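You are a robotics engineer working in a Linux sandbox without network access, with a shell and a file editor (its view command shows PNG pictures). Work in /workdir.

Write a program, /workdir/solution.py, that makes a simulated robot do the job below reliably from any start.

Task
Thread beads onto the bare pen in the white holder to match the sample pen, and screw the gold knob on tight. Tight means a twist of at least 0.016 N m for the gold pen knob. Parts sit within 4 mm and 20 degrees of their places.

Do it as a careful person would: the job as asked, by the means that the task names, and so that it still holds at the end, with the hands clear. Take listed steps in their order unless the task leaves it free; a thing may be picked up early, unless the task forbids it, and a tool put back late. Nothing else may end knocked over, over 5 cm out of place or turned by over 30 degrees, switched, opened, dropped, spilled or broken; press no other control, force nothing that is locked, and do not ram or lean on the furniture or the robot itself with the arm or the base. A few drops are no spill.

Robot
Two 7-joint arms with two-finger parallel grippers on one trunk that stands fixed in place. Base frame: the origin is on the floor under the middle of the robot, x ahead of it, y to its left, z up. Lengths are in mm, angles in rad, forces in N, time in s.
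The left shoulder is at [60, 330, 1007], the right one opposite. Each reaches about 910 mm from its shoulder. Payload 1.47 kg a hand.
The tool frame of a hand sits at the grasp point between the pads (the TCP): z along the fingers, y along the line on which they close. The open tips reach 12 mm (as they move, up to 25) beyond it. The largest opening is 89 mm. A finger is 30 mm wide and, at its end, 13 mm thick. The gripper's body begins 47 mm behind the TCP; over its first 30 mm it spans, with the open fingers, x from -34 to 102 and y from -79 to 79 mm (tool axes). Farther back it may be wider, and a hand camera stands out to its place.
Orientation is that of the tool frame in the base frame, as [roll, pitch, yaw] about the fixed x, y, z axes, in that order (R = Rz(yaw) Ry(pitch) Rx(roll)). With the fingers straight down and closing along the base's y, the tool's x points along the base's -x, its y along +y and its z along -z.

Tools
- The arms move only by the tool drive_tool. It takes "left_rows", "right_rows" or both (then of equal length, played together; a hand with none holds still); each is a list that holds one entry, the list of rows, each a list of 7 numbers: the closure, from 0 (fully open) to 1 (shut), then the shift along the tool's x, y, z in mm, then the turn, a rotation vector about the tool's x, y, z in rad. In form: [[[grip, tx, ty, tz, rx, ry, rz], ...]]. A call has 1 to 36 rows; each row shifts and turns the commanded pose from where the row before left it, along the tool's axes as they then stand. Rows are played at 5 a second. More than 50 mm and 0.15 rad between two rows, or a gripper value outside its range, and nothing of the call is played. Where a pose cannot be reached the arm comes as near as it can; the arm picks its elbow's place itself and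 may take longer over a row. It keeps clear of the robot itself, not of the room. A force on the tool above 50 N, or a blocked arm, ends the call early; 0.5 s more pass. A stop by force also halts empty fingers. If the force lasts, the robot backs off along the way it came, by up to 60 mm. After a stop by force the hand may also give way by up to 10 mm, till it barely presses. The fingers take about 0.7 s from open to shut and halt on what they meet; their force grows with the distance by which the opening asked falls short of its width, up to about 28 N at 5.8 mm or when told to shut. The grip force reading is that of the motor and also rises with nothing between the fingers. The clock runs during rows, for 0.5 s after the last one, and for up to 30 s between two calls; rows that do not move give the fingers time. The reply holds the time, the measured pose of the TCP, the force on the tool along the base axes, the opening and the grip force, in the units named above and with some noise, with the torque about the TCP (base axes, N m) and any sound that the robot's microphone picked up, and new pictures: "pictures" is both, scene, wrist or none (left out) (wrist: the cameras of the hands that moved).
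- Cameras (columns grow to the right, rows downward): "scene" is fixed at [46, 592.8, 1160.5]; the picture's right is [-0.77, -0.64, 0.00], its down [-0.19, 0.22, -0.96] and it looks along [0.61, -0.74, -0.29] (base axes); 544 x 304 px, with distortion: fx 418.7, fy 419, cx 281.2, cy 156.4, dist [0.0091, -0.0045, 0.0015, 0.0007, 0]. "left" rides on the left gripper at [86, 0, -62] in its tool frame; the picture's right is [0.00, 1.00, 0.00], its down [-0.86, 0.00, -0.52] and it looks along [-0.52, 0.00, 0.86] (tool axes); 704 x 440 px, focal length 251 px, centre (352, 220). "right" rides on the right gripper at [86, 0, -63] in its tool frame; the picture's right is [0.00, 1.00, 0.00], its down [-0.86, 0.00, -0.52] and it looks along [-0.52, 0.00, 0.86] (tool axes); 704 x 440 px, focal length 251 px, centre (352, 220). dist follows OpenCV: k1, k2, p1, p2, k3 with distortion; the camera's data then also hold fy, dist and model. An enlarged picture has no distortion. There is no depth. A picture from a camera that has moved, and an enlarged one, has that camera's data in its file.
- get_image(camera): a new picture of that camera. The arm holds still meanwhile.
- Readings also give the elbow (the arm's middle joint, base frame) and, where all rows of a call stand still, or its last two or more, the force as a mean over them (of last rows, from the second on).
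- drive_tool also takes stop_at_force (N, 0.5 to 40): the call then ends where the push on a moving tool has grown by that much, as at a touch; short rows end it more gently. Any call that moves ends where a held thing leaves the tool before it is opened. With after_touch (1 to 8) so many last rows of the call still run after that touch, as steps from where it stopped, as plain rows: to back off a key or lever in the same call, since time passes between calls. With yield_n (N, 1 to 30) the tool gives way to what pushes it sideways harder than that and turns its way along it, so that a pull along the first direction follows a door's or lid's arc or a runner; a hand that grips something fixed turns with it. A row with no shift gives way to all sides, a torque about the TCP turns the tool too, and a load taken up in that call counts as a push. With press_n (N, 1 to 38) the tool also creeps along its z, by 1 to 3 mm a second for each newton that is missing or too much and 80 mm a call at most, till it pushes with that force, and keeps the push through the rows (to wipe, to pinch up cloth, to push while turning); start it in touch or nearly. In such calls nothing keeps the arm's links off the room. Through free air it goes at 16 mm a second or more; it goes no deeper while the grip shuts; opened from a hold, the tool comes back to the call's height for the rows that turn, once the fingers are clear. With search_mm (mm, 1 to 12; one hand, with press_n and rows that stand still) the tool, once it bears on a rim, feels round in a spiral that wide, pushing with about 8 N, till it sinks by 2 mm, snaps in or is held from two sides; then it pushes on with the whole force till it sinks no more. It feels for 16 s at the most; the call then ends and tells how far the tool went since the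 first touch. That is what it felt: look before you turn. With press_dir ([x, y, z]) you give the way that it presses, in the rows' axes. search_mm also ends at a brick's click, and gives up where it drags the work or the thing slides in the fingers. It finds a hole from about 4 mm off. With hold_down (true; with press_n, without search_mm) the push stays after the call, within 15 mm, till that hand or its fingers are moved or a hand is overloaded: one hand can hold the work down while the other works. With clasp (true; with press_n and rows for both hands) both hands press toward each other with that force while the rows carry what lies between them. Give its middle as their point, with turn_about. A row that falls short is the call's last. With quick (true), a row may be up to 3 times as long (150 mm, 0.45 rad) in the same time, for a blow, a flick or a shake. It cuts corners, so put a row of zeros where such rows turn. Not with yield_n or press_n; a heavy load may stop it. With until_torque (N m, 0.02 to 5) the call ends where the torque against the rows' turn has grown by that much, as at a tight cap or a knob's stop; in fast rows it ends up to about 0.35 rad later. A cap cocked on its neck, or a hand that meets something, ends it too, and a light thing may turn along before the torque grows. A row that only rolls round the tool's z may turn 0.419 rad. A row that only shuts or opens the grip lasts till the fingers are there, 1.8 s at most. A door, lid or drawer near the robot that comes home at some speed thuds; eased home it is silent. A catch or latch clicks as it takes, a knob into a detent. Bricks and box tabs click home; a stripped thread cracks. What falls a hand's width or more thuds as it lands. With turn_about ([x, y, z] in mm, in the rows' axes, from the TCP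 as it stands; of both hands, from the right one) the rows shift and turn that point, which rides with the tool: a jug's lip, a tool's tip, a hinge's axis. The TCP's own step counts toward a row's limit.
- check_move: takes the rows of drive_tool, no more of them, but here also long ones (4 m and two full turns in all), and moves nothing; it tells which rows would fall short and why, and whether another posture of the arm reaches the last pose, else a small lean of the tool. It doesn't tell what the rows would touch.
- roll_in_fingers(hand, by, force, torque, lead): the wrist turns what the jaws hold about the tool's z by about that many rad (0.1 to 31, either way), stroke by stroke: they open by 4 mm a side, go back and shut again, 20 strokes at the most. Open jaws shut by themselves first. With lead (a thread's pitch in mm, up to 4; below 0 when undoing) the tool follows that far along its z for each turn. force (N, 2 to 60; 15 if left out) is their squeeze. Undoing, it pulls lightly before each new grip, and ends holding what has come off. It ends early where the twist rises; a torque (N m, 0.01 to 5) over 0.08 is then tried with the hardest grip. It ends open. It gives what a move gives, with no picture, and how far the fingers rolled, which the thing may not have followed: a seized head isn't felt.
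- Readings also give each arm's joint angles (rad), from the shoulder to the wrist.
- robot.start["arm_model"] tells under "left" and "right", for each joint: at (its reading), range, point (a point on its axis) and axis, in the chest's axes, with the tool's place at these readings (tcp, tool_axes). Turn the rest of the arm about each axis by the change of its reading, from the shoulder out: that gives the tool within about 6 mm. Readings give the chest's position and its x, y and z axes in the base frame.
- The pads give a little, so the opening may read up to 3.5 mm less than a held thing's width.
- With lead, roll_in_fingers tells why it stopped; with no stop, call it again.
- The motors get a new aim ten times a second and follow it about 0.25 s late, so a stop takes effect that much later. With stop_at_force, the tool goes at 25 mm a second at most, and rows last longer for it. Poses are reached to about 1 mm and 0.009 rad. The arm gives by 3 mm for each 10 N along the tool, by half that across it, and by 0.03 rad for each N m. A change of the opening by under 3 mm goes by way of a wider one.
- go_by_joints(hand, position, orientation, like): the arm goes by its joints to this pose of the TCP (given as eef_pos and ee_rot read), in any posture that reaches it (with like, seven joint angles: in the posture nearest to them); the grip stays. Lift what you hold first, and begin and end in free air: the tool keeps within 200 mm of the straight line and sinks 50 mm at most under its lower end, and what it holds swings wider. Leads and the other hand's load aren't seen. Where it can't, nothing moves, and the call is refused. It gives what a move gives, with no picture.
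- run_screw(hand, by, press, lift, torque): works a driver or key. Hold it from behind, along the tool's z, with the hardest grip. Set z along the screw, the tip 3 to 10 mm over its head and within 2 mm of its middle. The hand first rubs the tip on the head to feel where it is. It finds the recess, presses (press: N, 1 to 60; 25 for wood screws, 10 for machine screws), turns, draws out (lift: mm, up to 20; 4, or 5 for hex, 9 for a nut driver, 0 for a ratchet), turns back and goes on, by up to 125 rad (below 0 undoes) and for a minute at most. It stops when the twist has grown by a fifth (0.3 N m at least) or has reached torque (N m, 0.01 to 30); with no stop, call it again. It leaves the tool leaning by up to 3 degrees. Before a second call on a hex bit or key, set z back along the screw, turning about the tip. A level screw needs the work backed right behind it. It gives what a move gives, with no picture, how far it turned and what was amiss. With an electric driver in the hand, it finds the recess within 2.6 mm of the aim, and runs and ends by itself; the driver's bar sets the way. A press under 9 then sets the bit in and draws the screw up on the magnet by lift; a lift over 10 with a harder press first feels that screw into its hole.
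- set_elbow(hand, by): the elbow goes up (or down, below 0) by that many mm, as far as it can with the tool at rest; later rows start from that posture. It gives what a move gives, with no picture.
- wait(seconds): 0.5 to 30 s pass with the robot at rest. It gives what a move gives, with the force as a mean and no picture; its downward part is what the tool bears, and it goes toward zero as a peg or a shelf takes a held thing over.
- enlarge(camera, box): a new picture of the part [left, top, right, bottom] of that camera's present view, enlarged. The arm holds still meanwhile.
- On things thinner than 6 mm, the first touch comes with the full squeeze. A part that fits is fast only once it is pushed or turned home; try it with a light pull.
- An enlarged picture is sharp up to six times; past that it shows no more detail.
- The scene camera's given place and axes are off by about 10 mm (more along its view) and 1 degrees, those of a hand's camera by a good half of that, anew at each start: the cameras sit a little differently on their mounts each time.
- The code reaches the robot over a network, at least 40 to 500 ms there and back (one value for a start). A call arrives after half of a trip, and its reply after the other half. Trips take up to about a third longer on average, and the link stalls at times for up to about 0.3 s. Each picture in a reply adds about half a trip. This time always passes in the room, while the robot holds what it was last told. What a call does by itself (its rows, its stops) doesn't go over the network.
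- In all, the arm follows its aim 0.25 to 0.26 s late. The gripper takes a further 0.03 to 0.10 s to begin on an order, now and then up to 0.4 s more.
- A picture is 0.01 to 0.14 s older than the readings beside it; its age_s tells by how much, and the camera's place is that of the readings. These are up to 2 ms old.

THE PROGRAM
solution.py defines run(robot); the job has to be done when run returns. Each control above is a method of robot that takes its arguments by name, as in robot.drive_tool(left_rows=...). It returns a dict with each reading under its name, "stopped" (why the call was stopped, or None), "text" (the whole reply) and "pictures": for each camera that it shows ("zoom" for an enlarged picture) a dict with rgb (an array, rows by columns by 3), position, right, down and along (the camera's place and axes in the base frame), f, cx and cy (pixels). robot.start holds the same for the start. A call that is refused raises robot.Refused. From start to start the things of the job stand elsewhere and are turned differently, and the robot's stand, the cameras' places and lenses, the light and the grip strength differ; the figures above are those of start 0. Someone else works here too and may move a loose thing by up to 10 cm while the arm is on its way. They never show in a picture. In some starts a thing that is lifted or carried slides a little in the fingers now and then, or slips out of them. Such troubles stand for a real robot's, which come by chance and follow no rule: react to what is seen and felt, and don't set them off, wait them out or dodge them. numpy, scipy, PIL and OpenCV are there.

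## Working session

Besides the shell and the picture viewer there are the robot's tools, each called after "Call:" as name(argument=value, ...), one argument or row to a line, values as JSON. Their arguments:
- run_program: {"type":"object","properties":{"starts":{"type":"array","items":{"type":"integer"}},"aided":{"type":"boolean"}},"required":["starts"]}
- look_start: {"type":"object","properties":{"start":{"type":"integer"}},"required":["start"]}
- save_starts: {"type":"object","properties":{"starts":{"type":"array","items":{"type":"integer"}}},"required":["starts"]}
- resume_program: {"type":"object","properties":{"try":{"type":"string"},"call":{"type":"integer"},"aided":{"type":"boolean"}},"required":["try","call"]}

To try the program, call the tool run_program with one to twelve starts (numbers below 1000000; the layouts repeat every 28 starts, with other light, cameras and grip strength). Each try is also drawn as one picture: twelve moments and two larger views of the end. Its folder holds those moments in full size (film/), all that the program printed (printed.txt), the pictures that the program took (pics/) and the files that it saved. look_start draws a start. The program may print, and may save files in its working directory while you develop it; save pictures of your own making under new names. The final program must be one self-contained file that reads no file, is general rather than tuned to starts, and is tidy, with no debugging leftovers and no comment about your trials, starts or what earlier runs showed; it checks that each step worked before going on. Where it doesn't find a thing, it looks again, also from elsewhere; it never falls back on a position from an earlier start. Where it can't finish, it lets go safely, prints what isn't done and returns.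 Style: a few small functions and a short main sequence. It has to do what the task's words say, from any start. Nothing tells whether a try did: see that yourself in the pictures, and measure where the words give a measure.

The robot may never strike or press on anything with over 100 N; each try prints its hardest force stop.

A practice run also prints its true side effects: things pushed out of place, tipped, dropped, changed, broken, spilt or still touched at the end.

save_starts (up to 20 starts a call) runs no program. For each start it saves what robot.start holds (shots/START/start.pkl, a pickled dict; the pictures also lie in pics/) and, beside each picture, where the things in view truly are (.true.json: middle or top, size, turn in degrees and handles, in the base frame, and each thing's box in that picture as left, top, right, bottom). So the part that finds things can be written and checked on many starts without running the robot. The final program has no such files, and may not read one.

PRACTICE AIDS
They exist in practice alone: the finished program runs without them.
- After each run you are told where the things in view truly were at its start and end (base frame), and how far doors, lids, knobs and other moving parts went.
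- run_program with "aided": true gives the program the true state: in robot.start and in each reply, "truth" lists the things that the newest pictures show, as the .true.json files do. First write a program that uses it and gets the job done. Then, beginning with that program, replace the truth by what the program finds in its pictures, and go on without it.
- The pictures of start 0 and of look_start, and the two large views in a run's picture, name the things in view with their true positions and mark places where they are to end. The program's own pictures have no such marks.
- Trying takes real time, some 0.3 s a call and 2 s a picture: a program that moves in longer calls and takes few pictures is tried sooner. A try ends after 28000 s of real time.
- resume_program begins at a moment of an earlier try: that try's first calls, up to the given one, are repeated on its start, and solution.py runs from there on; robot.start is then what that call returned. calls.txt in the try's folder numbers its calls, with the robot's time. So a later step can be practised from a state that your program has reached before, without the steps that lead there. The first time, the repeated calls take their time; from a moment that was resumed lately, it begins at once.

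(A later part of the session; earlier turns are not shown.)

```bash
cd /workdir; md5sum solution.py final_c.py; ls runs/051_start262/ runs/051_start262/pics | head -100; cat runs/051_start262/calls.txt; cat runs/051_start262/printed.txt
```

```text
734151251c74677df48875db3247d7c1  solution.py
734151251c74677df48875db3247d7c1  final_c.py
runs/051_start262/:
calls.txt
film
film.png
pics
printed.txt
solution.py

runs/051_start262/pics:
000_left.json
000_left.png
000_right.json
000_right.png
000_scene.json
000_scene.png
006_zoom.json
006_zoom.png
010_zoom.json
010_zoom.png
013_zoom.json
013_zoom.png
017_zoom.json
017_zoom.png
020_zoom.json
020_zoom.png
027_zoom.json
027_zoom.png
031_zoom.json
031_zoom.png
034_zoom.json
034_zoom.png
038_zoom.json
038_zoom.png
041_zoom.json
041_zoom.png
1 3.2 s go_by_joints
2 4.4 s wait
3 9.1 s go_by_joints
4 10.3 s wait
5 10.5 s enlarge
6 14.2 s go_by_joints
7 15.4 s wait
8 15.6 s enlarge
9 17.5 s go_by_joints
10 18.7 s wait
11 18.9 s enlarge
12 22.1 s go_by_joints
13 23.3 s wait
14 23.5 s enlarge
15 25.4 s go_by_joints
16 26.6 s wait
17 26.8 s enlarge
18 34.1 s go_by_joints
19 35.3 s wait
20 38.7 s go_by_joints
21 39.9 s wait
22 40.1 s enlarge
23 43.8 s go_by_joints
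24 45.0 s wait
25 45.2 s enlarge
26 47.3 s go_by_joints
27 48.5 s wait
28 48.7 s enlarge
29 51.9 s go_by_joints
30 53.1 s wait
31 53.3 s enlarge
32 55.3 s go_by_joints
33 56.5 s wait
34 56.7 s enlarge
```

```bash
cd /workdir; cat solution.py | sed -n 1,700p
```

```text
"""Thread beads onto the bare pen in the order of the sample pen and screw the gold knob on."""
from dataclasses import dataclass, field
from itertools import combinations, groupby, islice, product

import cv2
import numpy as np
from scipy.spatial.transform import Rotation

TABLE, BOARD = 750.0, 758.0             # heights of the table and of the bead board on it
UP = np.array([0.0, 0.0, 1.0])
rng = np.random.default_rng(0)


class GiveUp(Exception):
    """The job cannot be carried on."""


# ---------------------------------------------------------------- geometry

def length(v):
    return np.linalg.norm(v, axis=-1)


def unit(v):
    return v / (length(v)[..., None] + 1e-12)


def rot(vector):
    return Rotation.from_rotvec(vector).as_matrix()


def rotvec(matrix):
    return Rotation.from_matrix(matrix).as_rotvec()


def angle_between(a, b):
    return length(rotvec(a @ b.T))


def turn_onto(a, b):
    """The smallest rotation that takes direction a to direction b."""
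    across = np.cross(a, b)
    return rot(unit(across) * np.arctan2(length(across), a @ b))


def grid(*axes):
    """All combinations of the values on the axes, one in each row."""
    return np.stack(np.meshgrid(*axes, indexing="ij"), -1).reshape(-1, len(axes)).astype(float)


def lean(heading, tilt):
    """Hand pointing down, its camera toward the heading and its fingers leaning that way (degrees)."""
    heading, tilt = (np.radians(angle)[..., None] for angle in (heading, tilt))
    return rot(heading * UP) @ rot(tilt * [0, -1, 0]) @ np.diag([1.0, -1, -1])


@dataclass
class Pose:
    p: np.ndarray
    R: np.ndarray = field(default_factory=lambda: np.eye(3))

    @property
    def axis(self):
        return self.R[:, 2]

    def __matmul__(self, other):
        return Pose(self.p + self.R @ other.p, self.R @ other.R)

    def inverse(self):
        return Pose(-self.R.T @ self.p, self.R.T)

    def shifted(self, by):
        return Pose(self.p + by, self.R)

    def at(self, height):
        return self.p + height * self.axis


def box_distance(points, low, high):
    return length(np.maximum(np.maximum(low - points, points - high), 0))


# ---------------------------------------------------------------- the things of the job

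class Shape:
    """A mesh swept round z. The profile runs from the bottom to the top as (radius, z, follows the outline)."""

    def __init__(self, profile, outline=(1.0,) * 36, step=2.0, hollow=True):
        profile, outline = np.array(profile, float), np.array(outline)
        nodes = np.vstack([np.linspace(a, b, int(abs(b[1] - a[1]) / step) + 1, endpoint=False)
                           for a, b in zip(profile, profile[1:])] + [profile[-1]])
        ring = np.exp(2j * np.pi * np.arange(len(outline)) / len(outline))
        flat = nodes[:, :1] * (1 + nodes[:, 2:] * (outline - 1)) * ring
        corner = np.dstack([flat.real, flat.imag, nodes[:, 1:2] + 0 * outline])
        beside = np.roll(corner, -1, 1)
        normal = unit(np.cross(beside[:-1] - corner[1:], beside[1:] - corner[:-1]))
        pairs = [(corner[1:-1], corner[:-1]), (beside[1:-1], corner[1:]),
                 (normal[:-1], normal), (normal[1:], np.roll(normal, 1, 1))]
        start, end, n1, n2 = (np.vstack([part.reshape(-1, 3) for part in pair]) for pair in pairs)
        bend = (n1 * n2).sum(1)
        convex = (bend < 0.9999) & ((np.cross(n1, n2) * (end - start)).sum(1) < 0)
        hole = hollow & (length(start[:, :2]) < 3.5) & (length(end[:, :2]) < 3.5)
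        n1[hole] = n2[hole] = np.sign(start[hole, 2:]) * UP
        convex[hole] = bend[hole] < 0.8
        self.ends = np.stack([start, end], 1)[convex]
        self.sides = n1[convex], n2[convex]
        self.crease = bend[convex] < 0.8
        self.points = corner.reshape(-1, 3)
        self.height = np.ptp(profile[:, 1])
        self.radius = abs(flat).max()


def bead(rim, outline=(1.0,) * 36):
    """A bead with a countersunk hole; rim lists (radius, z) of its upper half from the waist to the top."""
    top = rim[-1][1]
    upper = [(r, z, 1) for r, z in rim] + [(3.4, top, 0), (2.3, top - 1.3, 0), (0.1, top - 1.3, 0)]
    return Shape([(r, -z, s) for r, z, s in upper[::-1] if z] + upper, outline)


def barrel(waist, end, top):
    """A bead whose side is an arc of an ellipse."""
    return bead([(np.sqrt(waist ** 2 + (end ** 2 - waist ** 2) * k ** 2), k * top) for k in np.linspace(0, 1, 6)])


def polygon(sides, rounding):
    angle = (np.arange(48) * 2 * np.pi / 48 + np.pi / sides) % (2 * np.pi / sides) - np.pi / sides
    return np.minimum(1 / np.cos(angle), rounding)


@dataclass(eq=False)
class Kind:
    name: str
    shape: Shape
    colour: tuple       # log of red, green and blue against the grey of the table
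    width: float        # between the pads
    grips: int = 36     # evenly spread directions from its x axis along which the pads can close on it
    first: float = 0.0  # angle of the first of them (degrees)


CUBE = bead([(6.4, 5.7), (5.7, 6.5)], polygon(4, 1.32))
BALL = barrel(8.4, 5.2, 7)
BEADS = [
    Kind("blue hexagon bead", bead([(7.9, 5), (7.5, 5.5)], polygon(6, 1.13)), (-0.97, -0.47, -0.06), 16, 6),
    Kind("white round bead", barrel(7.4, 4.5, 6), (0.05, 0.01, -0.06), 14),
    Kind("purple flower bead", bead([(11.2, 3.7), (10.2, 4.5)], [1, .98, .92, .83, .77, .83, .92, .98] * 6),
         (-0.47, -0.84, -0.19), 19.5, 6, 30),
    Kind("green cube bead", CUBE, (-0.93, -0.27, -0.6), 13, 4),
    Kind("red barrel bead", barrel(7.3, 6.5, 6.5), (-0.13, -1.29, -1.28), 14),
    Kind("yellow star bead", bead([(11.6, 4), (10.9, 4.5)], [1, .92, .82, .71, .64, .71, .82, .92] * 5),
         (0.15, -0.06, -1.29), 20.5, 10),
    Kind("pink round bead", BALL, (0.03, -0.58, -0.35), 16),
    Kind("black round bead", BALL, (-1.37, -1.41, -1.42), 16),
    Kind("orange cube bead", CUBE, (-0.02, -0.65, -1.43), 13, 4),
]
KNOB = Kind("gold knob", Shape([(0.1, -7.3, 0), (2.3, -7.3, 0), (3.4, -8.5, 0), (5.8, -8.5, 0), (8, -5, 0),
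                                (8, 3.9, 0), (4.5, 8.5, 0), (0.1, 8.5, 0)]), (0.01, -0.19, -0.72), 16)

# A pen's frame lies under the middle of its holder.
COLLAR_Z, TIP_Z = 83.5, 172.0           # where the first bead rests and where the rod ends
KNOB_Z = 177.0                          # the middle of the knob, half way down its thread
FULL = 178.0                            # how high beads and knob fill a finished pen
ROD_END = Shape([(1.4, -12, 0), (1.4, -1, 0), (0.7, 0, 0), (0.1, 0, 0)], hollow=False)
PAST_ROD = Shape([(1.4, 2, 0), (1.4, 10, 0)], hollow=False)
HOLDER = [(30, 0, 1), (34.3, 0, 1), (34.3, 22.7, 1), (20.2, 22.7, 0), (20.2, 44, 0)]
BARREL = [(6.3, 44, 0), (6.3, 80, 0), (5.8, 80, 0), (5.8, COLLAR_Z, 0)]
BOARD_HALF = np.array([100, 175])


def pen_shape(filled, holder=True):
    """A pen with beads up to a height, with or without its holder."""
    beads = [(8, COLLAR_Z, 0), (8, filled, 0)] if filled > COLLAR_Z else []
    rod = [(1.4, filled, 0), (1.4, TIP_Z - 1, 0), (0.7, TIP_Z, 0)] if filled < TIP_Z else [(4, filled + 4, 0)]
    return Shape(HOLDER * holder + BARREL + beads + rod, polygon(4, 1.42)[::2], 6, False)


FINISHED_PEN = pen_shape(FULL)


def off_board(board, points, rim=0):
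    """How far outside the board's outline, less a rim, the points lie."""
    return box_distance(((points - board.p) @ board.R)[..., :2], rim - BOARD_HALF, BOARD_HALF - rim)


def pen_balls(pen, filled=TIP_Z + 10):
    """Balls (x, y, z, radius) that cover a pen with beads up to a height, and its holder with the thumb screw."""
    rim = np.linspace(-31, 31, 11)
    balls = np.vstack([grid(rim, [-31, 31], [19.4], [4]), grid([-31, 31], rim, [19.4], [4]), [0, 0, 30, 24],
                       grid([-26, 26], [0], [33], [7]), grid([0], [-26, 26], [33], [7]),
                       grid([0], [0], range(50, 84, 6), [7]), grid([0], [0], np.arange(92, filled, 7), [12]),
                       grid([0], [0], np.arange(TIP_Z - 2, filled, -5), [3])])
    return np.c_[pen.p + balls[:, :3] @ pen.R.T, balls[:, 3]]


# ---------------------------------------------------------------- pictures

class Camera:
    """The camera of a picture, corrected by its mount's shift and turn."""

    def __init__(self, picture, mount):
        axes = np.array([picture["right"], picture["down"], picture["along"]]).T
        self.eye = np.array(picture["position"]) + axes @ mount[:3]
        self.axes = axes @ rot(mount[3:] / 250)
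        self.f = picture["f"]
        self.centre = np.array([picture["cx"], picture["cy"]]) - 0.5

    def pixels(self, points):
        local = (points - self.eye) @ self.axes
        return self.centre + self.f * local[..., :2] / np.maximum(local[..., 2:], 1)

    def rays(self, pixels):
        return np.c_[(pixels - self.centre) / self.f, np.ones(len(pixels))] @ self.axes.T


class View(Camera):
    """A picture as the log of its colours against the grey of the table."""

    def __init__(self, picture, mount=np.zeros(6), grey=np.zeros(3)):
        super().__init__(picture, mount)
        self.light = np.log(cv2.GaussianBlur(picture["rgb"].astype(np.float32), (0, 0), 0.7) + 6) - np.float32(grey)
        self.edge_maps = {}

    def edges(self, blur):
        if blur not in self.edge_maps:
            self.edge_maps[blur] = cv2.GaussianBlur(edge_field(self.light), (0, 0), blur)
        return self.edge_maps[blur]


def tint(light):
    return light - light.mean(-1, keepdims=True)


def likeness(light, colour):
    """From 0 to 1: how much each pixel looks like the colour. Its brightness counts little."""
    seen, wanted = tint(light), tint(np.float32(colour))
    strength = np.clip(seen @ wanted / (wanted @ wanted), 0.75, 1.25)[..., None]
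    off_tint = length(seen - strength * wanted) / (0.05 + 0.07 * length(wanted))
    off_brightness = (light.mean(-1) - np.float32(np.mean(colour))) / (0.55 + 2 * length(wanted))
    return np.exp(-0.5 * (off_tint ** 2 + off_brightness ** 2))


def edge_field(light):
    """Strength (0 to 1) and direction of the edges, as a vector at twice the edge's angle."""
    layers = np.dstack([light.mean(2), 2 * tint(light)])
    dx, dy = (cv2.Sobel(layers, -1, *order, scale=1 / 8) for order in ((1, 0), (0, 1)))
    xx, yy, xy = ((a * b).sum(2) for a, b in ((dx, dx), (dy, dy), (dx, dy)))
    strength = np.sqrt(xx + yy) + 1e-6
    return np.dstack([yy - xx, -2 * xy]) / (strength * (strength + 0.06))[..., None]


def sample(image, pixels, outside=0.0):
    """The image's values at any array of pixel positions."""
    flat = pixels.reshape(-1, 2)
    table = np.resize(flat.astype(np.float32), (len(flat) // 512 + 1, 512, 2))
    values = cv2.remap(image, table, None, cv2.INTER_LINEAR, borderValue=(outside,) * 4)
    return values.reshape(-1, *image.shape[2:])[:len(flat)].reshape(*pixels.shape[:-1], *image.shape[2:])


def table_points(step, height, wider=0):
    """A level grid over the part of the table in front of the robot, wider by so much on each side."""
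    x, y = np.arange(380, 935, step), np.arange(-450 - wider, 450 + wider, step)
    return grid(x, y, [height]).reshape(len(x), len(y), 3)


def matched_pixels(views):
    """For each pair of views, the pixels at which both show the same speck of the table."""
    sift, found = cv2.SIFT_create(1500, contrastThreshold=0.015), []
    plane = table_points(0.7, BOARD)
    for view in views:
        grey = sample(np.exp(view.light.mean(2)) - 6, view.pixels(plane))
        keys, marks = sift.detectAndCompute(np.uint8(np.clip(grey, 0, 255)), None)
        found.append((plane[0, 0] + 0.7 * np.array([[k.pt[1], k.pt[0], 0] for k in keys]), marks))
    matches = []
    for (i, (p, a)), (j, (q, b)) in combinations(enumerate(found), 2):
        good = [(p[m.queryIdx], q[m.trainIdx]) for m, n in cv2.BFMatcher().knnMatch(a, b, k=2)
                if m.distance < 0.7 * n.distance and length(p[m.queryIdx] - q[m.trainIdx]) < 45]
        if good:
            good = rng.permutation(good)[:150]
            matches.append((i, j, views[i].pixels(good[:, 0]), views[j].pixels(good[:, 1])))
    return matches


def calibrate(pictures):
    """The camera's mount for which the lines of sight of matched specks meet."""
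    matches = matched_pixels([View(picture) for picture in pictures])

    def misses(mount):
        views = [Camera(picture, mount) for picture in pictures]
        eye, base, a, b = (np.vstack(column) for column in zip(*[
            (views[i].eye + 0 * u[:, :1], views[j].eye - views[i].eye + 0 * u[:, :1],
             unit(views[i].rays(u)), unit(views[j].rays(v))) for i, j, u, v in matches]))
        across = np.cross(a, b)
        specks = eye + a * ((np.cross(base, b) * across).sum(1) / length(across) ** 2)[:, None]
        spread = np.hypot(length(np.cross(base, a)), length(np.cross(base, b)))
        return np.r_[350 * (across * base).sum(1) / spread, 0.15 * (specks[:, 2] - BOARD)]

    mount = np.zeros(6)
    for scale in (5, 3, 2, 1, 0.5, 0.3, 0.2, 0.2):
        miss = misses(mount)
        slope = np.array([misses(mount + 1e-3 * step) - miss for step in np.eye(6)]).T / 1e-3
        weight = 1 / (1 + (miss / scale) ** 2)
        mount = mount - np.linalg.solve((slope.T * weight) @ slope + 1e-3 * np.eye(6), slope.T @ (weight * miss))
    return mount

# ---------------------------------------------------------------- fitting shapes to pictures

def edge_score(shape, view, p, R, blur, toll=0.0, creases=True):
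    """For many poses at once: the length (mm) of the shape's visible edges that the picture bears out, less a toll."""
    sight = np.einsum("nij,ni->nj", R, view.eye - p)
    one, other = (sight @ side.T - (side * shape.ends[:, 0]).sum(1) for side in shape.sides)
    facing = np.minimum(one, other) > 0.25 * length(sight)[:, None]
    pose, edge = np.nonzero((one * other < 0) | (facing & shape.crease & creases))
    pixels = view.pixels(p[pose, None] + shape.ends[edge] @ R[pose].transpose(0, 2, 1))
    run = (pixels[:, 1] - pixels[:, 0]) @ [1, 1j] + 1e-9
    seen = sample(view.edges(blur), pixels.mean(1)) @ [1, 1j]
    gain = ((seen * np.conj(run) / run).real - toll) * abs(run)
    return np.bincount(pose, gain, len(p)) * ((p - view.eye) @ view.axes[:, 2]) / view.f


def fit_of(shape, views, blur):
    return lambda p, R: sum(edge_score(shape, view, p, R, blur) for view in views) / len(views)


def climb(score, p, R, shift, turn, rounds=12, brood=24):
    """Improve each of the poses by a random search that narrows to a fifth of the given steps."""
    for scale in np.geomspace(1, 0.2, rounds):
        steps = scale * rng.normal(size=(len(p), brood, 6)) * (rng.random((len(p), brood, 6)) < 0.6)
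        steps[:, 0] = 0
        new_p = (p[:, None] + steps[..., :3] * shift).reshape(-1, 3)
        new_R = rot((steps[..., 3:] * turn).reshape(-1, 3)) @ np.repeat(R, brood, 0)
        values = score(new_p, new_R).reshape(-1, brood)
        chosen = values.argmax(1) + brood * np.arange(len(p))
        p, R = new_p[chosen], new_R[chosen]
    return p, R, values.max(1)


def best(count, p, R, values):
< truncated lines 337-430 >
...has moved a little or turned clockwise; None if its knob is not seen."""
    def at_knob(blur):
        def score(p, R):
            off = p - pen.at(KNOB_Z)
            return fit_of(KNOB.shape, views, blur)(p, R) * (1 - 0.01 * length(off)) - 0.2 * (off @ pen.axis) ** 2
        return score

    def whole(blur):
        return lambda p, R: fit_of(FINISHED_PEN, views, blur)(p - KNOB_Z * R[..., 2], R)

    p, R = pen.at(KNOB_Z) + grid(*[np.arange(-15, 15.1, 1)] * 2, [0]), np.tile(pen.R, (31 ** 2, 1, 1))
    free = np.array([1, 1, 2.5 * (length(views[0].eye - views[1].eye) > 50)])   # the height shows only from two sides
    p, R = best(3, *climb(at_knob(2), *best(12, p, R, at_knob(3)(p, R)), 0.6 * free, 0, 6))
    knob, value = winner(*climb(at_knob(1), p, R, 0.25 * free, 0, 8))
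    R = turn_onto(pen.axis, unit(knob.p - pen.p)) @ pen.R @ rot(rng.uniform(-1.1, 0.3, (1500, 1)) * UP)
    p, R = np.tile(knob.p, (1500, 1)), rot(rng.normal(0, 0.02, (1500, 3)) * (1 - UP)) @ R
    p, R = best(3, *climb(whole(2), *best(12, p, R, whole(4)(p, R)), 0, [0.01, 0.01, 0.05], 6))
    pose, _ = winner(*climb(whole(1), p, R, 0, [0.003, 0.003, 0.02], 8))
    return pose.shifted(-KNOB_Z * pose.axis) if value > 2 * KNOB.shape.radius else None


def beads_on(pen, view, top):
    """The kinds of the beads on a pen from the bottom up to a height, read as bands of colour on its near side."""
    toward = unit(np.cross(pen.axis, np.cross(view.eye - pen.p, pen.axis)))
    frame = np.array([np.cross(pen.axis, toward), toward, pen.axis])
    strip = grid(np.arange(-4, 4.1), [7], np.arange(COLLAR_Z + 3, top, 0.5)).reshape(9, -1, 3)
    light = sample(view.light, view.pixels(pen.p + strip @ frame))
    labels = np.argmax([likeness(light, kind.colour).mean(0) for kind in BEADS], 0)
    bands = [k for k, run in groupby(cv2.medianBlur(np.uint8([labels]), 5)[0]) if len(list(run)) >= 7]
    return [BEADS[k] for k, _ in groupby(bands)]


# ---------------------------------------------------------------- finding things on the table

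class TopView:
    """Several views laid onto a level plane; only what lies in that plane comes out sharp."""
    STEP = 1.5

    def __init__(self, views, height, wider=0):
        self.plane = table_points(self.STEP, height, wider)
        layers = np.array([sample(view.light, view.pixels(self.plane), np.nan) for view in views])
        seen = np.isfinite(layers[..., :1])
        weights = seen * np.array([unit(view.eye - self.plane)[..., 2:] ** 4 for view in views], np.float32)
        shares = weights / (weights.sum(0) + 0.1)
        self.field = sum(share * np.nan_to_num(edge_field(layer)) for share, layer in zip(shares, layers))
        layers.sort(0)
        count = seen.sum(0, keepdims=True)
        self.light = np.nan_to_num(sum(np.take_along_axis(layers, k, 0)[0] for k in ((count - 1) // 2, count // 2)) / 2)

    def outline(self, corners, blur=1.0):
        """For each place, how well the polygon (corners as complex numbers) round it follows edges."""
        reach = int(abs(corners).max() / self.STEP) + 4
        kernel = np.zeros((2 * reach + 1, 2 * reach + 1), complex)
        for start, end in zip(corners, np.roll(corners, 1)):
            line = np.linspace(start, end, int(abs(end - start) * 2) + 1) / self.STEP
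            direction = np.exp(2j * (np.pi / 2 - np.angle(end - start)))
            np.add.at(kernel, (np.int32(line.real + reach + 0.5), np.int32(line.imag + reach + 0.5)), direction)
        kernel /= abs(kernel).sum()
        return sum(cv2.filter2D(self.field[..., k], -1, cv2.GaussianBlur(part, (0, 0), blur), borderType=0)
                   for k, part in enumerate((kernel.real, kernel.imag)))

    def peaks(self, scores, count, apart):
        """The highest peaks of a stack of score maps: their places, layers and scores."""
        score = np.max(scores, 0)
        around = np.ones((2 * int(apart / self.STEP) + 1,) * 2)
        i, j = np.nonzero((score == cv2.dilate(score, around)) & (score > 0))
        order = np.argsort(-score[i, j])[:count]
        i, j = i[order], j[order]
        return self.plane[i, j], np.argmax(scores, 0)[i, j], score[i, j]

    def rectangles(self, half, turns, count):
        """The likeliest places and turns of a rectangle with these half sides."""
        corners = np.array([[1, 1], [-1, 1], [-1, -1], [1, -1]]) * half @ [1, 1j]
        p, layer, _ = self.peaks([self.outline(corners * np.exp(1j * turn)) for turn in turns], count, 35)
        return p, rot(turns[layer, None] * UP)


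def find_board(views):
    p, R = TopView(views, BOARD).rectangles(BOARD_HALF, np.radians(np.arange(-20, 20, 1)), 1)
    return Pose(p[0], R[0])


def table_grey(views):
    """The commonest colour of the table beside and behind the board."""
    board, points = find_board(views), table_points(4, TABLE)
    points = points[(abs(off_board(board, points) - 100) < 85) & (points[..., 0] > board.p[0] - BOARD_HALF[0])]
    light = np.vstack([sample(view.light, view.pixels(points), np.nan) for view in views])
    light = light[np.isfinite(light[:, 0])]
    grey = np.median(light, 0)
    for _ in range(8):
        grey = np.average(light, 0, np.exp(-(length(tint(light - grey)) / 0.08) ** 2))
    return grey


def fit_pen(filled, views, p, R):
    """The pose of a pen whose holder's top lies at p, upright or leaning, and how well the views bear it out."""
    rough, fine = (fit_of(pen_shape(filled), views, blur) for blur in (2, 1))
    leaning = rot(grid(*[np.arange(-0.3, 0.31, 0.05)] * 2, [0])) @ R
    seeds = p - 22 * leaning[:, :, 2], leaning
    seeds = best(1, *climb(rough, *best(3, *seeds, rough(*seeds)), 2.5, 0.03, 8))
    p, R, values = climb(fine, *seeds, 1, 0.012)
    return winner(p, R, values + 3 * fit_of(pen_shape(filled, holder=False), views, 1)(p, R))


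def find_pens(views, filled):
    """The pen in the white holder, with beads up to a height, and the sample pen in the dark one."""
    top = TopView(views, BOARD + 20)
    p, R = top.rectangles((35, 35), np.radians(np.arange(0, 90, 5)), 7)
    poses, values = zip(*[fit_pen(filled, views, *place) for place in zip(p, R)])
    dark, white = sorted(np.argsort(values)[-2:],
                         key=lambda i: np.median(top.light[length((top.plane - p[i])[..., :2]) < 33]))
    return poses[white], fit_pen(FULL, views, p[dark], R[dark])[0]


def spots(kind, views, tops, board, spread):
    """Where this kind of part may lie, within about so far of the board; the likeliest place first."""
    circle = kind.shape.radius * 0.9 * np.exp(2j * np.pi * np.arange(24) / 24)
    near = np.exp(-(off_board(board, tops[0].plane) / spread) ** 2)
    colour = np.array([cv2.GaussianBlur(likeness(top.light, kind.colour), (0, 0), 2) * near for top in tops])
    p, layer, score = tops[0].peaks([top.outline(circle) for top in tops] * colour, 40, 8)
    p[:, 2] = np.array([top.plane[0, 0, 2] for top in tops])[layer]
    p = p[score > 0.25 * score[0]]
    weight = sample(colour.max(0), (p - tops[0].plane[0, 0])[:, 1::-1] / TopView.STEP)
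    p, _, values = climb(fit_of(kind.shape, views, 0.7), p, spun(len(p)), 2, [0, 0, 0.4], 7, 10)
    return p[np.argsort(-values * weight)]

# ---------------------------------------------------------------- the arms

OPEN = 88.9                     # the gripper's largest opening
CLEAR = 952.0                   # a height at which the hand passes over the pens
EYE = np.array([86, 0, -62])    # the camera in the tool frame
NEAREST, FARTHEST = 260, 638    # usable distances from a shoulder to its wrist
PEEK = 55                       # height over a grasp from which the part is looked at once more
LIMB = 55                       # radius of wrist and forearm


def hand_boxes(opening):
    """Low and high corners of boxes that cover the hand's +y half: pad, finger, links, knuckle, body, camera."""
    y, tip = opening / 2, 25 - max(opening - 20, 0) ** 2 / 365
    return np.array([[[-15, y - 2, tip - 40], [15, y + 6, tip]], [[-8, y, tip - 40], [8, y + 13, tip - 6]],
                     [[-14, y, -45], [14, y + 31, tip - 40]], [[-7, 0, -87], [7, 86, -43]],
                     [[-28, 0, -90], [28, 50, -46]], [[-38, 0, -200], [38, 50, -90]],
                     [[-57, 0, -120], [0, 17, -80]], [[0, 0, -125], [108, 13, -65]]])


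def box_points(boxes, count=2):
    """Points of both halves of these boxes of the hand; `count` of them along each edge in x."""
    half = np.vstack([grid(np.linspace(*box[:, 0], count), box[:, 1], box[:, 2]) for box in boxes])
    return np.vstack([half, half * [1, -1, 1]])


class Arm:
    """One arm. `pose` is where its hand reads to be, `aim` where it was last told to be."""

    def __init__(self, robot, side):
        self.robot, self.side, self.sign = robot, side, 1 if side == "left" else -1
        self.shoulder = np.array([60, 330 * self.sign, 1007])
        self.rest = Pose(np.array([380, 480 * self.sign, 1080]), lean(0, 10))
        self.opening = OPEN     # what the fingers are told with the next rows
        self.read(robot.start)
        self.first_pose = self.pose
        self.mount = self.grey = self.other = self.taken_at = None

    def read(self, reply, aim=None):
        self.pose = Pose(np.array(reply[f"{self.side}_eef_pos"]),
                         Rotation.from_euler("xyz", reply[f"{self.side}_ee_rot"]).as_matrix())
        self.width = reply[f"{self.side}_grip_width"]
        aim = aim or self.pose
        self.aim = Pose(self.pose.p + np.clip(aim.p - self.pose.p, -0.7, 0.7),
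                        self.pose.R @ rot(np.clip(rotvec(self.pose.R.T @ aim.R), -0.0045, 0.0045)))

    # -- reach and room; these take many hand poses at once

    def wrist(self, p, R):
        flange, along = p - 247 * R[..., 2], R[..., 2]
        return flange + 76 * unit(np.cross(along, np.cross(self.shoulder - flange, along)))

    def stretch(self, p, R):
        """The distance from the shoulder to the wrist."""
        return length(self.wrist(p, R) - self.shoulder)

    def bearings(self, p, R):
        """The direction from the shoulder to the wrist, and the hand's heading against it."""
        outward = (self.wrist(p, R) - self.shoulder) @ [1, 1j, 0]
        return np.angle(outward), np.angle(R[..., 1] @ [1j, -1, 0] / outward)

    def fold(self, p, R):
        """How much steeper the hand points than the forearm. Well below zero the wrist may flip over."""
        reach = self.wrist(p, R) - self.shoulder
        forearm = np.arccos(np.minimum(length(reach) / 650, 1)) - np.arcsin(unit(reach)[..., 2]) + 0.15
        return np.arctan2(-R[..., 2, 2], (R[..., 2] * unit(reach * (1 - UP))).sum(-1)) - forearm

    def lifted(self, p, R, level=CLEAR):
        """The places straight above at which hand and wrist are over a level."""
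        hand = p[..., 2] + (R[..., 2, :] @ box_points(hand_boxes(30)).T).min(-1)
        return p + np.maximum(level - np.minimum(hand, self.wrist(p, R)[..., 2] - LIMB), 0)[..., None] * UP

    def room(self, p, R, balls, opening):
        """The least gap between the balls and the hand or forearm, as a share of the gap that is wished for."""
        local = (balls[:, :3] - p[:, None]) @ R
        local[..., 1] = abs(local[..., 1])
        gaps = [(box_distance(local, *box) - balls[:, 3]) / (4 if box[1, 2] > 0 else 10) for box in hand_boxes(opening)]
        wrist = self.wrist(p, R)
        bend = np.sqrt(np.maximum(325 ** 2 - self.stretch(p, R) ** 2 / 4, 0))
        elbow = (wrist + self.shoulder) / 2 + 0.6 * bend[:, None] * UP
        gaps += [(length(balls[:, :3] - point[:, None]) - balls[:, 3] - LIMB) / 20
                 for point in (p - 230 * R[..., 2], *np.linspace(wrist, elbow, 7))]
        return np.min(gaps, (0, 2))

    def effort(self, p, R, balls, opening):
        """How hard each pose is to come down to among the balls; infinite where it cannot be done."""
        stretch = np.array([self.stretch(p, R), self.stretch(self.lifted(p, R), R)])
        roll = abs(self.bearings(p, R)[1])
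        lowest = p[:, 2] + (R[:, 2] @ box_points(hand_boxes(opening)[2:]).T).min(1)
        within = (stretch.min(0) > NEAREST) & (stretch.max(0) < FARTHEST) & (roll < 2.7) & (lowest > BOARD + 10)
        room = np.zeros(len(p))
        room[within] = self.room(p[within], R[within], balls, opening)
        strains = [(1 - room) * 4.5, roll / 1.2, (stretch.max(0) - 570) / 25, -(self.fold(p, R) + 0.05) / 0.15]
        return np.where(room > 0.25, (np.maximum(strains, 0) ** 2).sum(0), np.inf)

    # -- moving

    def play(self, rows, goal, **limits):
        """Play rows that lead to the goal. False if the hand was stopped or fell short."""
        start, way = self.aim.p, unit(goal.p - self.aim.p)
        rows = [[float(np.clip(1 - self.opening / OPEN, 0, 1)), *map(float, row)] for row in rows]
        for first in range(0, len(rows), 36):
            reply = self.robot.drive_tool(**{f"{self.side}_rows": [rows[first:first + 36]]}, **limits)
            self.read(reply, goal)
            if reply["stopped"]:
                self.read(reply, Pose(start + way * ((self.pose.p - start) @ way), self.pose.R))
                return False
        return length(self.pose.p - goal.p) < 5 and angle_between(self.pose.R, goal.R) < 0.05

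    def move(self, *goals, step=35, **limits):
        """Go in straight lines through the goals."""
        rows = []
        for start, goal in zip((self.aim, *goals), goals):
            change = start.inverse() @ goal
            turn = rotvec(change.R)
            count = int(max(length(change.p) / step, length(turn) / (0.44 if limits.get("quick") else 0.14)) + 0.99)
            rows += [[*rot(-turn * k / count) @ change.p / count, *turn / count] for k in range(count)]
        return not rows or self.play(rows, goals[-1], **limits)

    def feel(self, start, way, distances, force=2.5):
        """Go slowly to these distances from a pose along a way. False if the hand met something."""
        return self.move(*[start.shifted(distance * way) for distance in distances], step=4.5, stop_at_force=force)

    def land(self, pose, short=2.5):
        """Come down to a pose from above, the last stretch by feel. False if it is stopped more than a little short."""
        self.move(pose.shifted(PEEK * UP), pose.shifted(22 * UP))
        if not self.feel(pose, UP, (8, 5, 3, 2, 1, 0)):
            if self.pose.p[2] > pose.p[2] + short:
                return False
            self.move(self.aim.shifted(0.7 * UP))
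        return True

    def set_width(self, width):
        self.opening = width
        self.play([[0] * 6], self.aim)

    def holds(self, kind):
        return abs(self.width - kind.width) < 3.3

    def load(self):
        """The mean downward force on the hand."""
        return -np.mean([self.robot.wait(seconds=0.5)[f"{self.side}_force"][2] for _ in range(5)])

    def drawn_in(self, pose):
        """The pose, moved toward the shoulder if the arm would be stretched there."""
        while self.stretch(pose.p, pose.R) > FARTHEST - 18:
```

```bash
cd /workdir; sed -n 335,432p solution.py
```

```text
def best(count, p, R, values):
    order = np.argsort(-values)[:count]
    return p[order], R[order]


def winner(p, R, values):
    return Pose(p[values.argmax()], R[values.argmax()]), values.max()


def spun(count):
    return rot(rng.uniform(0, 2 * np.pi, (count, 1)) * UP)


def locate(kind, view, place, strictness):
    """The pose of a part that lies about this place; None if it is not there. Only beads are taken to lean."""
    coarse, middle, fine = (fit_of(kind.shape, [view], blur) for blur in (6, 2, 1))
    free = UP if kind is KNOB else np.ones(3)
    lying = spun(500) @ rot([np.pi / 2, 0, 0]) if kind is KNOB else Rotation.random(500, rng).as_matrix()
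    turns = np.r_[spun(300), lying]
    p = place + rng.uniform(-4, 4, (len(turns), 3)) * [1, 1, 0]
    p, R = best(2, *climb(coarse, *best(12, p, turns, coarse(p, turns)), [1.5, 1.5, 0], 0.25 * free, 7))
    p, R = np.r_[p, p[0] + rng.normal(0, 0.3, (len(turns), 3))], np.r_[R, turns]
    p, R = best(4, *climb(middle, *best(16, p, R, middle(p, R)), [0.6, 0.6, 0], 0.2 * free, 7))
    R = np.r_[R, rot([[0, 0, np.pi / 2], [0, 0, -np.pi / 2]]) @ R[0]]
    p, R = np.tile(p[[0, 1, 2, 3, 0, 0]], (2, 1)), np.r_[R, R @ rot([np.pi, 0, 0])]
    p, R = best(5, *climb(middle, p, R, [0.6, 0.6, 0], 0.2 * free, 6, 16))
    pose, value = winner(*climb(fine, p, R, [0.4, 0.4, 0], 0.07 * free, 10, 16))
    inside = pose.p + 0.7 * kind.shape.points[::7] @ pose.R.T
    colour = np.mean(likeness(sample(view.light, view.pixels(inside)), kind.colour) ** 0.25)
    outline = edge_score(kind.shape, view, pose.p[None], pose.R[None], 1, creases=False)[0] / kind.shape.radius
    if length(tint(np.array(kind.colour))) < 0.2:   # white and black are told from print by a plain, round outline
        return pose if outline * colour ** 1.5 > 2 * strictness ** 0.5 else None
    return pose if colour > 0.45 and value > 4.3 * strictness * kind.shape.radius else None


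def at_rest(kind, sightings, board):
    """The pose of a lying part from (view, pose) pairs: set level, and as high as the lines of sight agree."""
    def joint(shift, R):
        return sum(edge_score(kind.shape, view, pose.p + shift, R, 2) for view, pose in sightings)

    turns = np.array([pose.R for _, pose in sightings])
    if kind is not KNOB:
        turns = np.r_[turns, Rotation.random(600, rng).as_matrix()]
    shifts = np.zeros((len(turns), 3))
    seeds = best(6, shifts, turns, joint(shifts, turns))
    R = winner(*climb(joint, *seeds, 0.2, 0.12 * (UP if kind is KNOB else 1)))[0].R
    upright = abs(R[2, 2])
    if not 0.26 < upright < 0.94:
        R = turn_onto(R[:, 2], unit(R[:, 2] * (UP if upright > 0.5 else 1 - UP))) @ R
    supports = np.r_[TABLE, BOARD:BOARD + 30]
    middles = supports[:, None] - (kind.shape.points @ R[2]).min()
    places = np.array([view.eye + (pose.p - view.eye) * (middles - view.eye[2]) / (pose.p - view.eye)[2]
                       for view, pose in sightings])
    usual = TABLE if off_board(board, places[-1, 1], -3 if upright > 0.94 else 4) > 0 else BOARD
    doubt = length(places[0] - places[-1]) + 2 * (supports != usual) + (supports > BOARD)
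    doubt[0] += 50 * (off_board(board, places[-1, 0]) == 0)
    return Pose(places[-1, doubt.argmin()], R)


def follow(kind, view, guess):
    """The pose of a held part that is expected near the guess; its axis is changed only on clear evidence."""
    ray = unit(guess.p - view.eye)

    def near_guess(blur):
        return lambda p, R: (edge_score(kind.shape, view, p, R, blur, 0.25 / blur ** 0.5)
                             - 0.5 * length(p - guess.p) - 2 * ((p - guess.p) @ ray) ** 2)

    def search(turn):
        spread = rng.normal(size=(2, 1200, 3)) * rng.random((2, 1200, 1))
        p, R = guess.p + 4 * np.cross(ray, spread[0]), rot(0.4 * turn * spread[1]) @ guess.R
        p, R = best(4, *climb(near_guess(4), *best(12, p, R, near_guess(4)(p, R)), 0.8, 0.15 * turn, 8))
        return winner(*climb(near_guess(1.5), p, R, 0.35, 0.06 * turn))

    (level, value), (tilted, more) = search(UP), search(np.ones(3))
    return tilted if more > min(value + 15, 2.3 * value + 1) and length(tilted.axis - level.axis) > 0.17 else level


def rod_tip(views, pen):
    """The rod's tip where both of two close views show it, or None."""
    def support(blur):
        def score(p, R):
            end, past = (np.array([edge_score(shape, view, p, R, blur) for view in views])
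                         for shape in (ROD_END, PAST_ROD))
            return np.sqrt(np.maximum(end - np.maximum(past, 0), 0).prod(0)) * (1 - 0.04 * length(p - pen.at(TIP_Z)))
        return score

    p = pen.at(TIP_Z) + grid(*[np.arange(-8, 8.1, 0.6)] * 2, np.arange(-4, 4.1, 1.6))
    R = np.tile(pen.R, (len(p), 1, 1))
    p, R = best(6, *climb(support(3), *best(20, p, R, support(4)(p, R)), [0.4, 0.4, 1], 0, 6))
    pose, value = winner(*climb(support(1.2), p, R, [0.2, 0.2, 0.6], 0))
    return pose.p if value > 3 else None


def track(pen, views):
    """The pose of the finished pen after it has moved a little or turned clockwise; None if its knob is not seen."""
    def at_knob(blur):
        def score(p, R):
```

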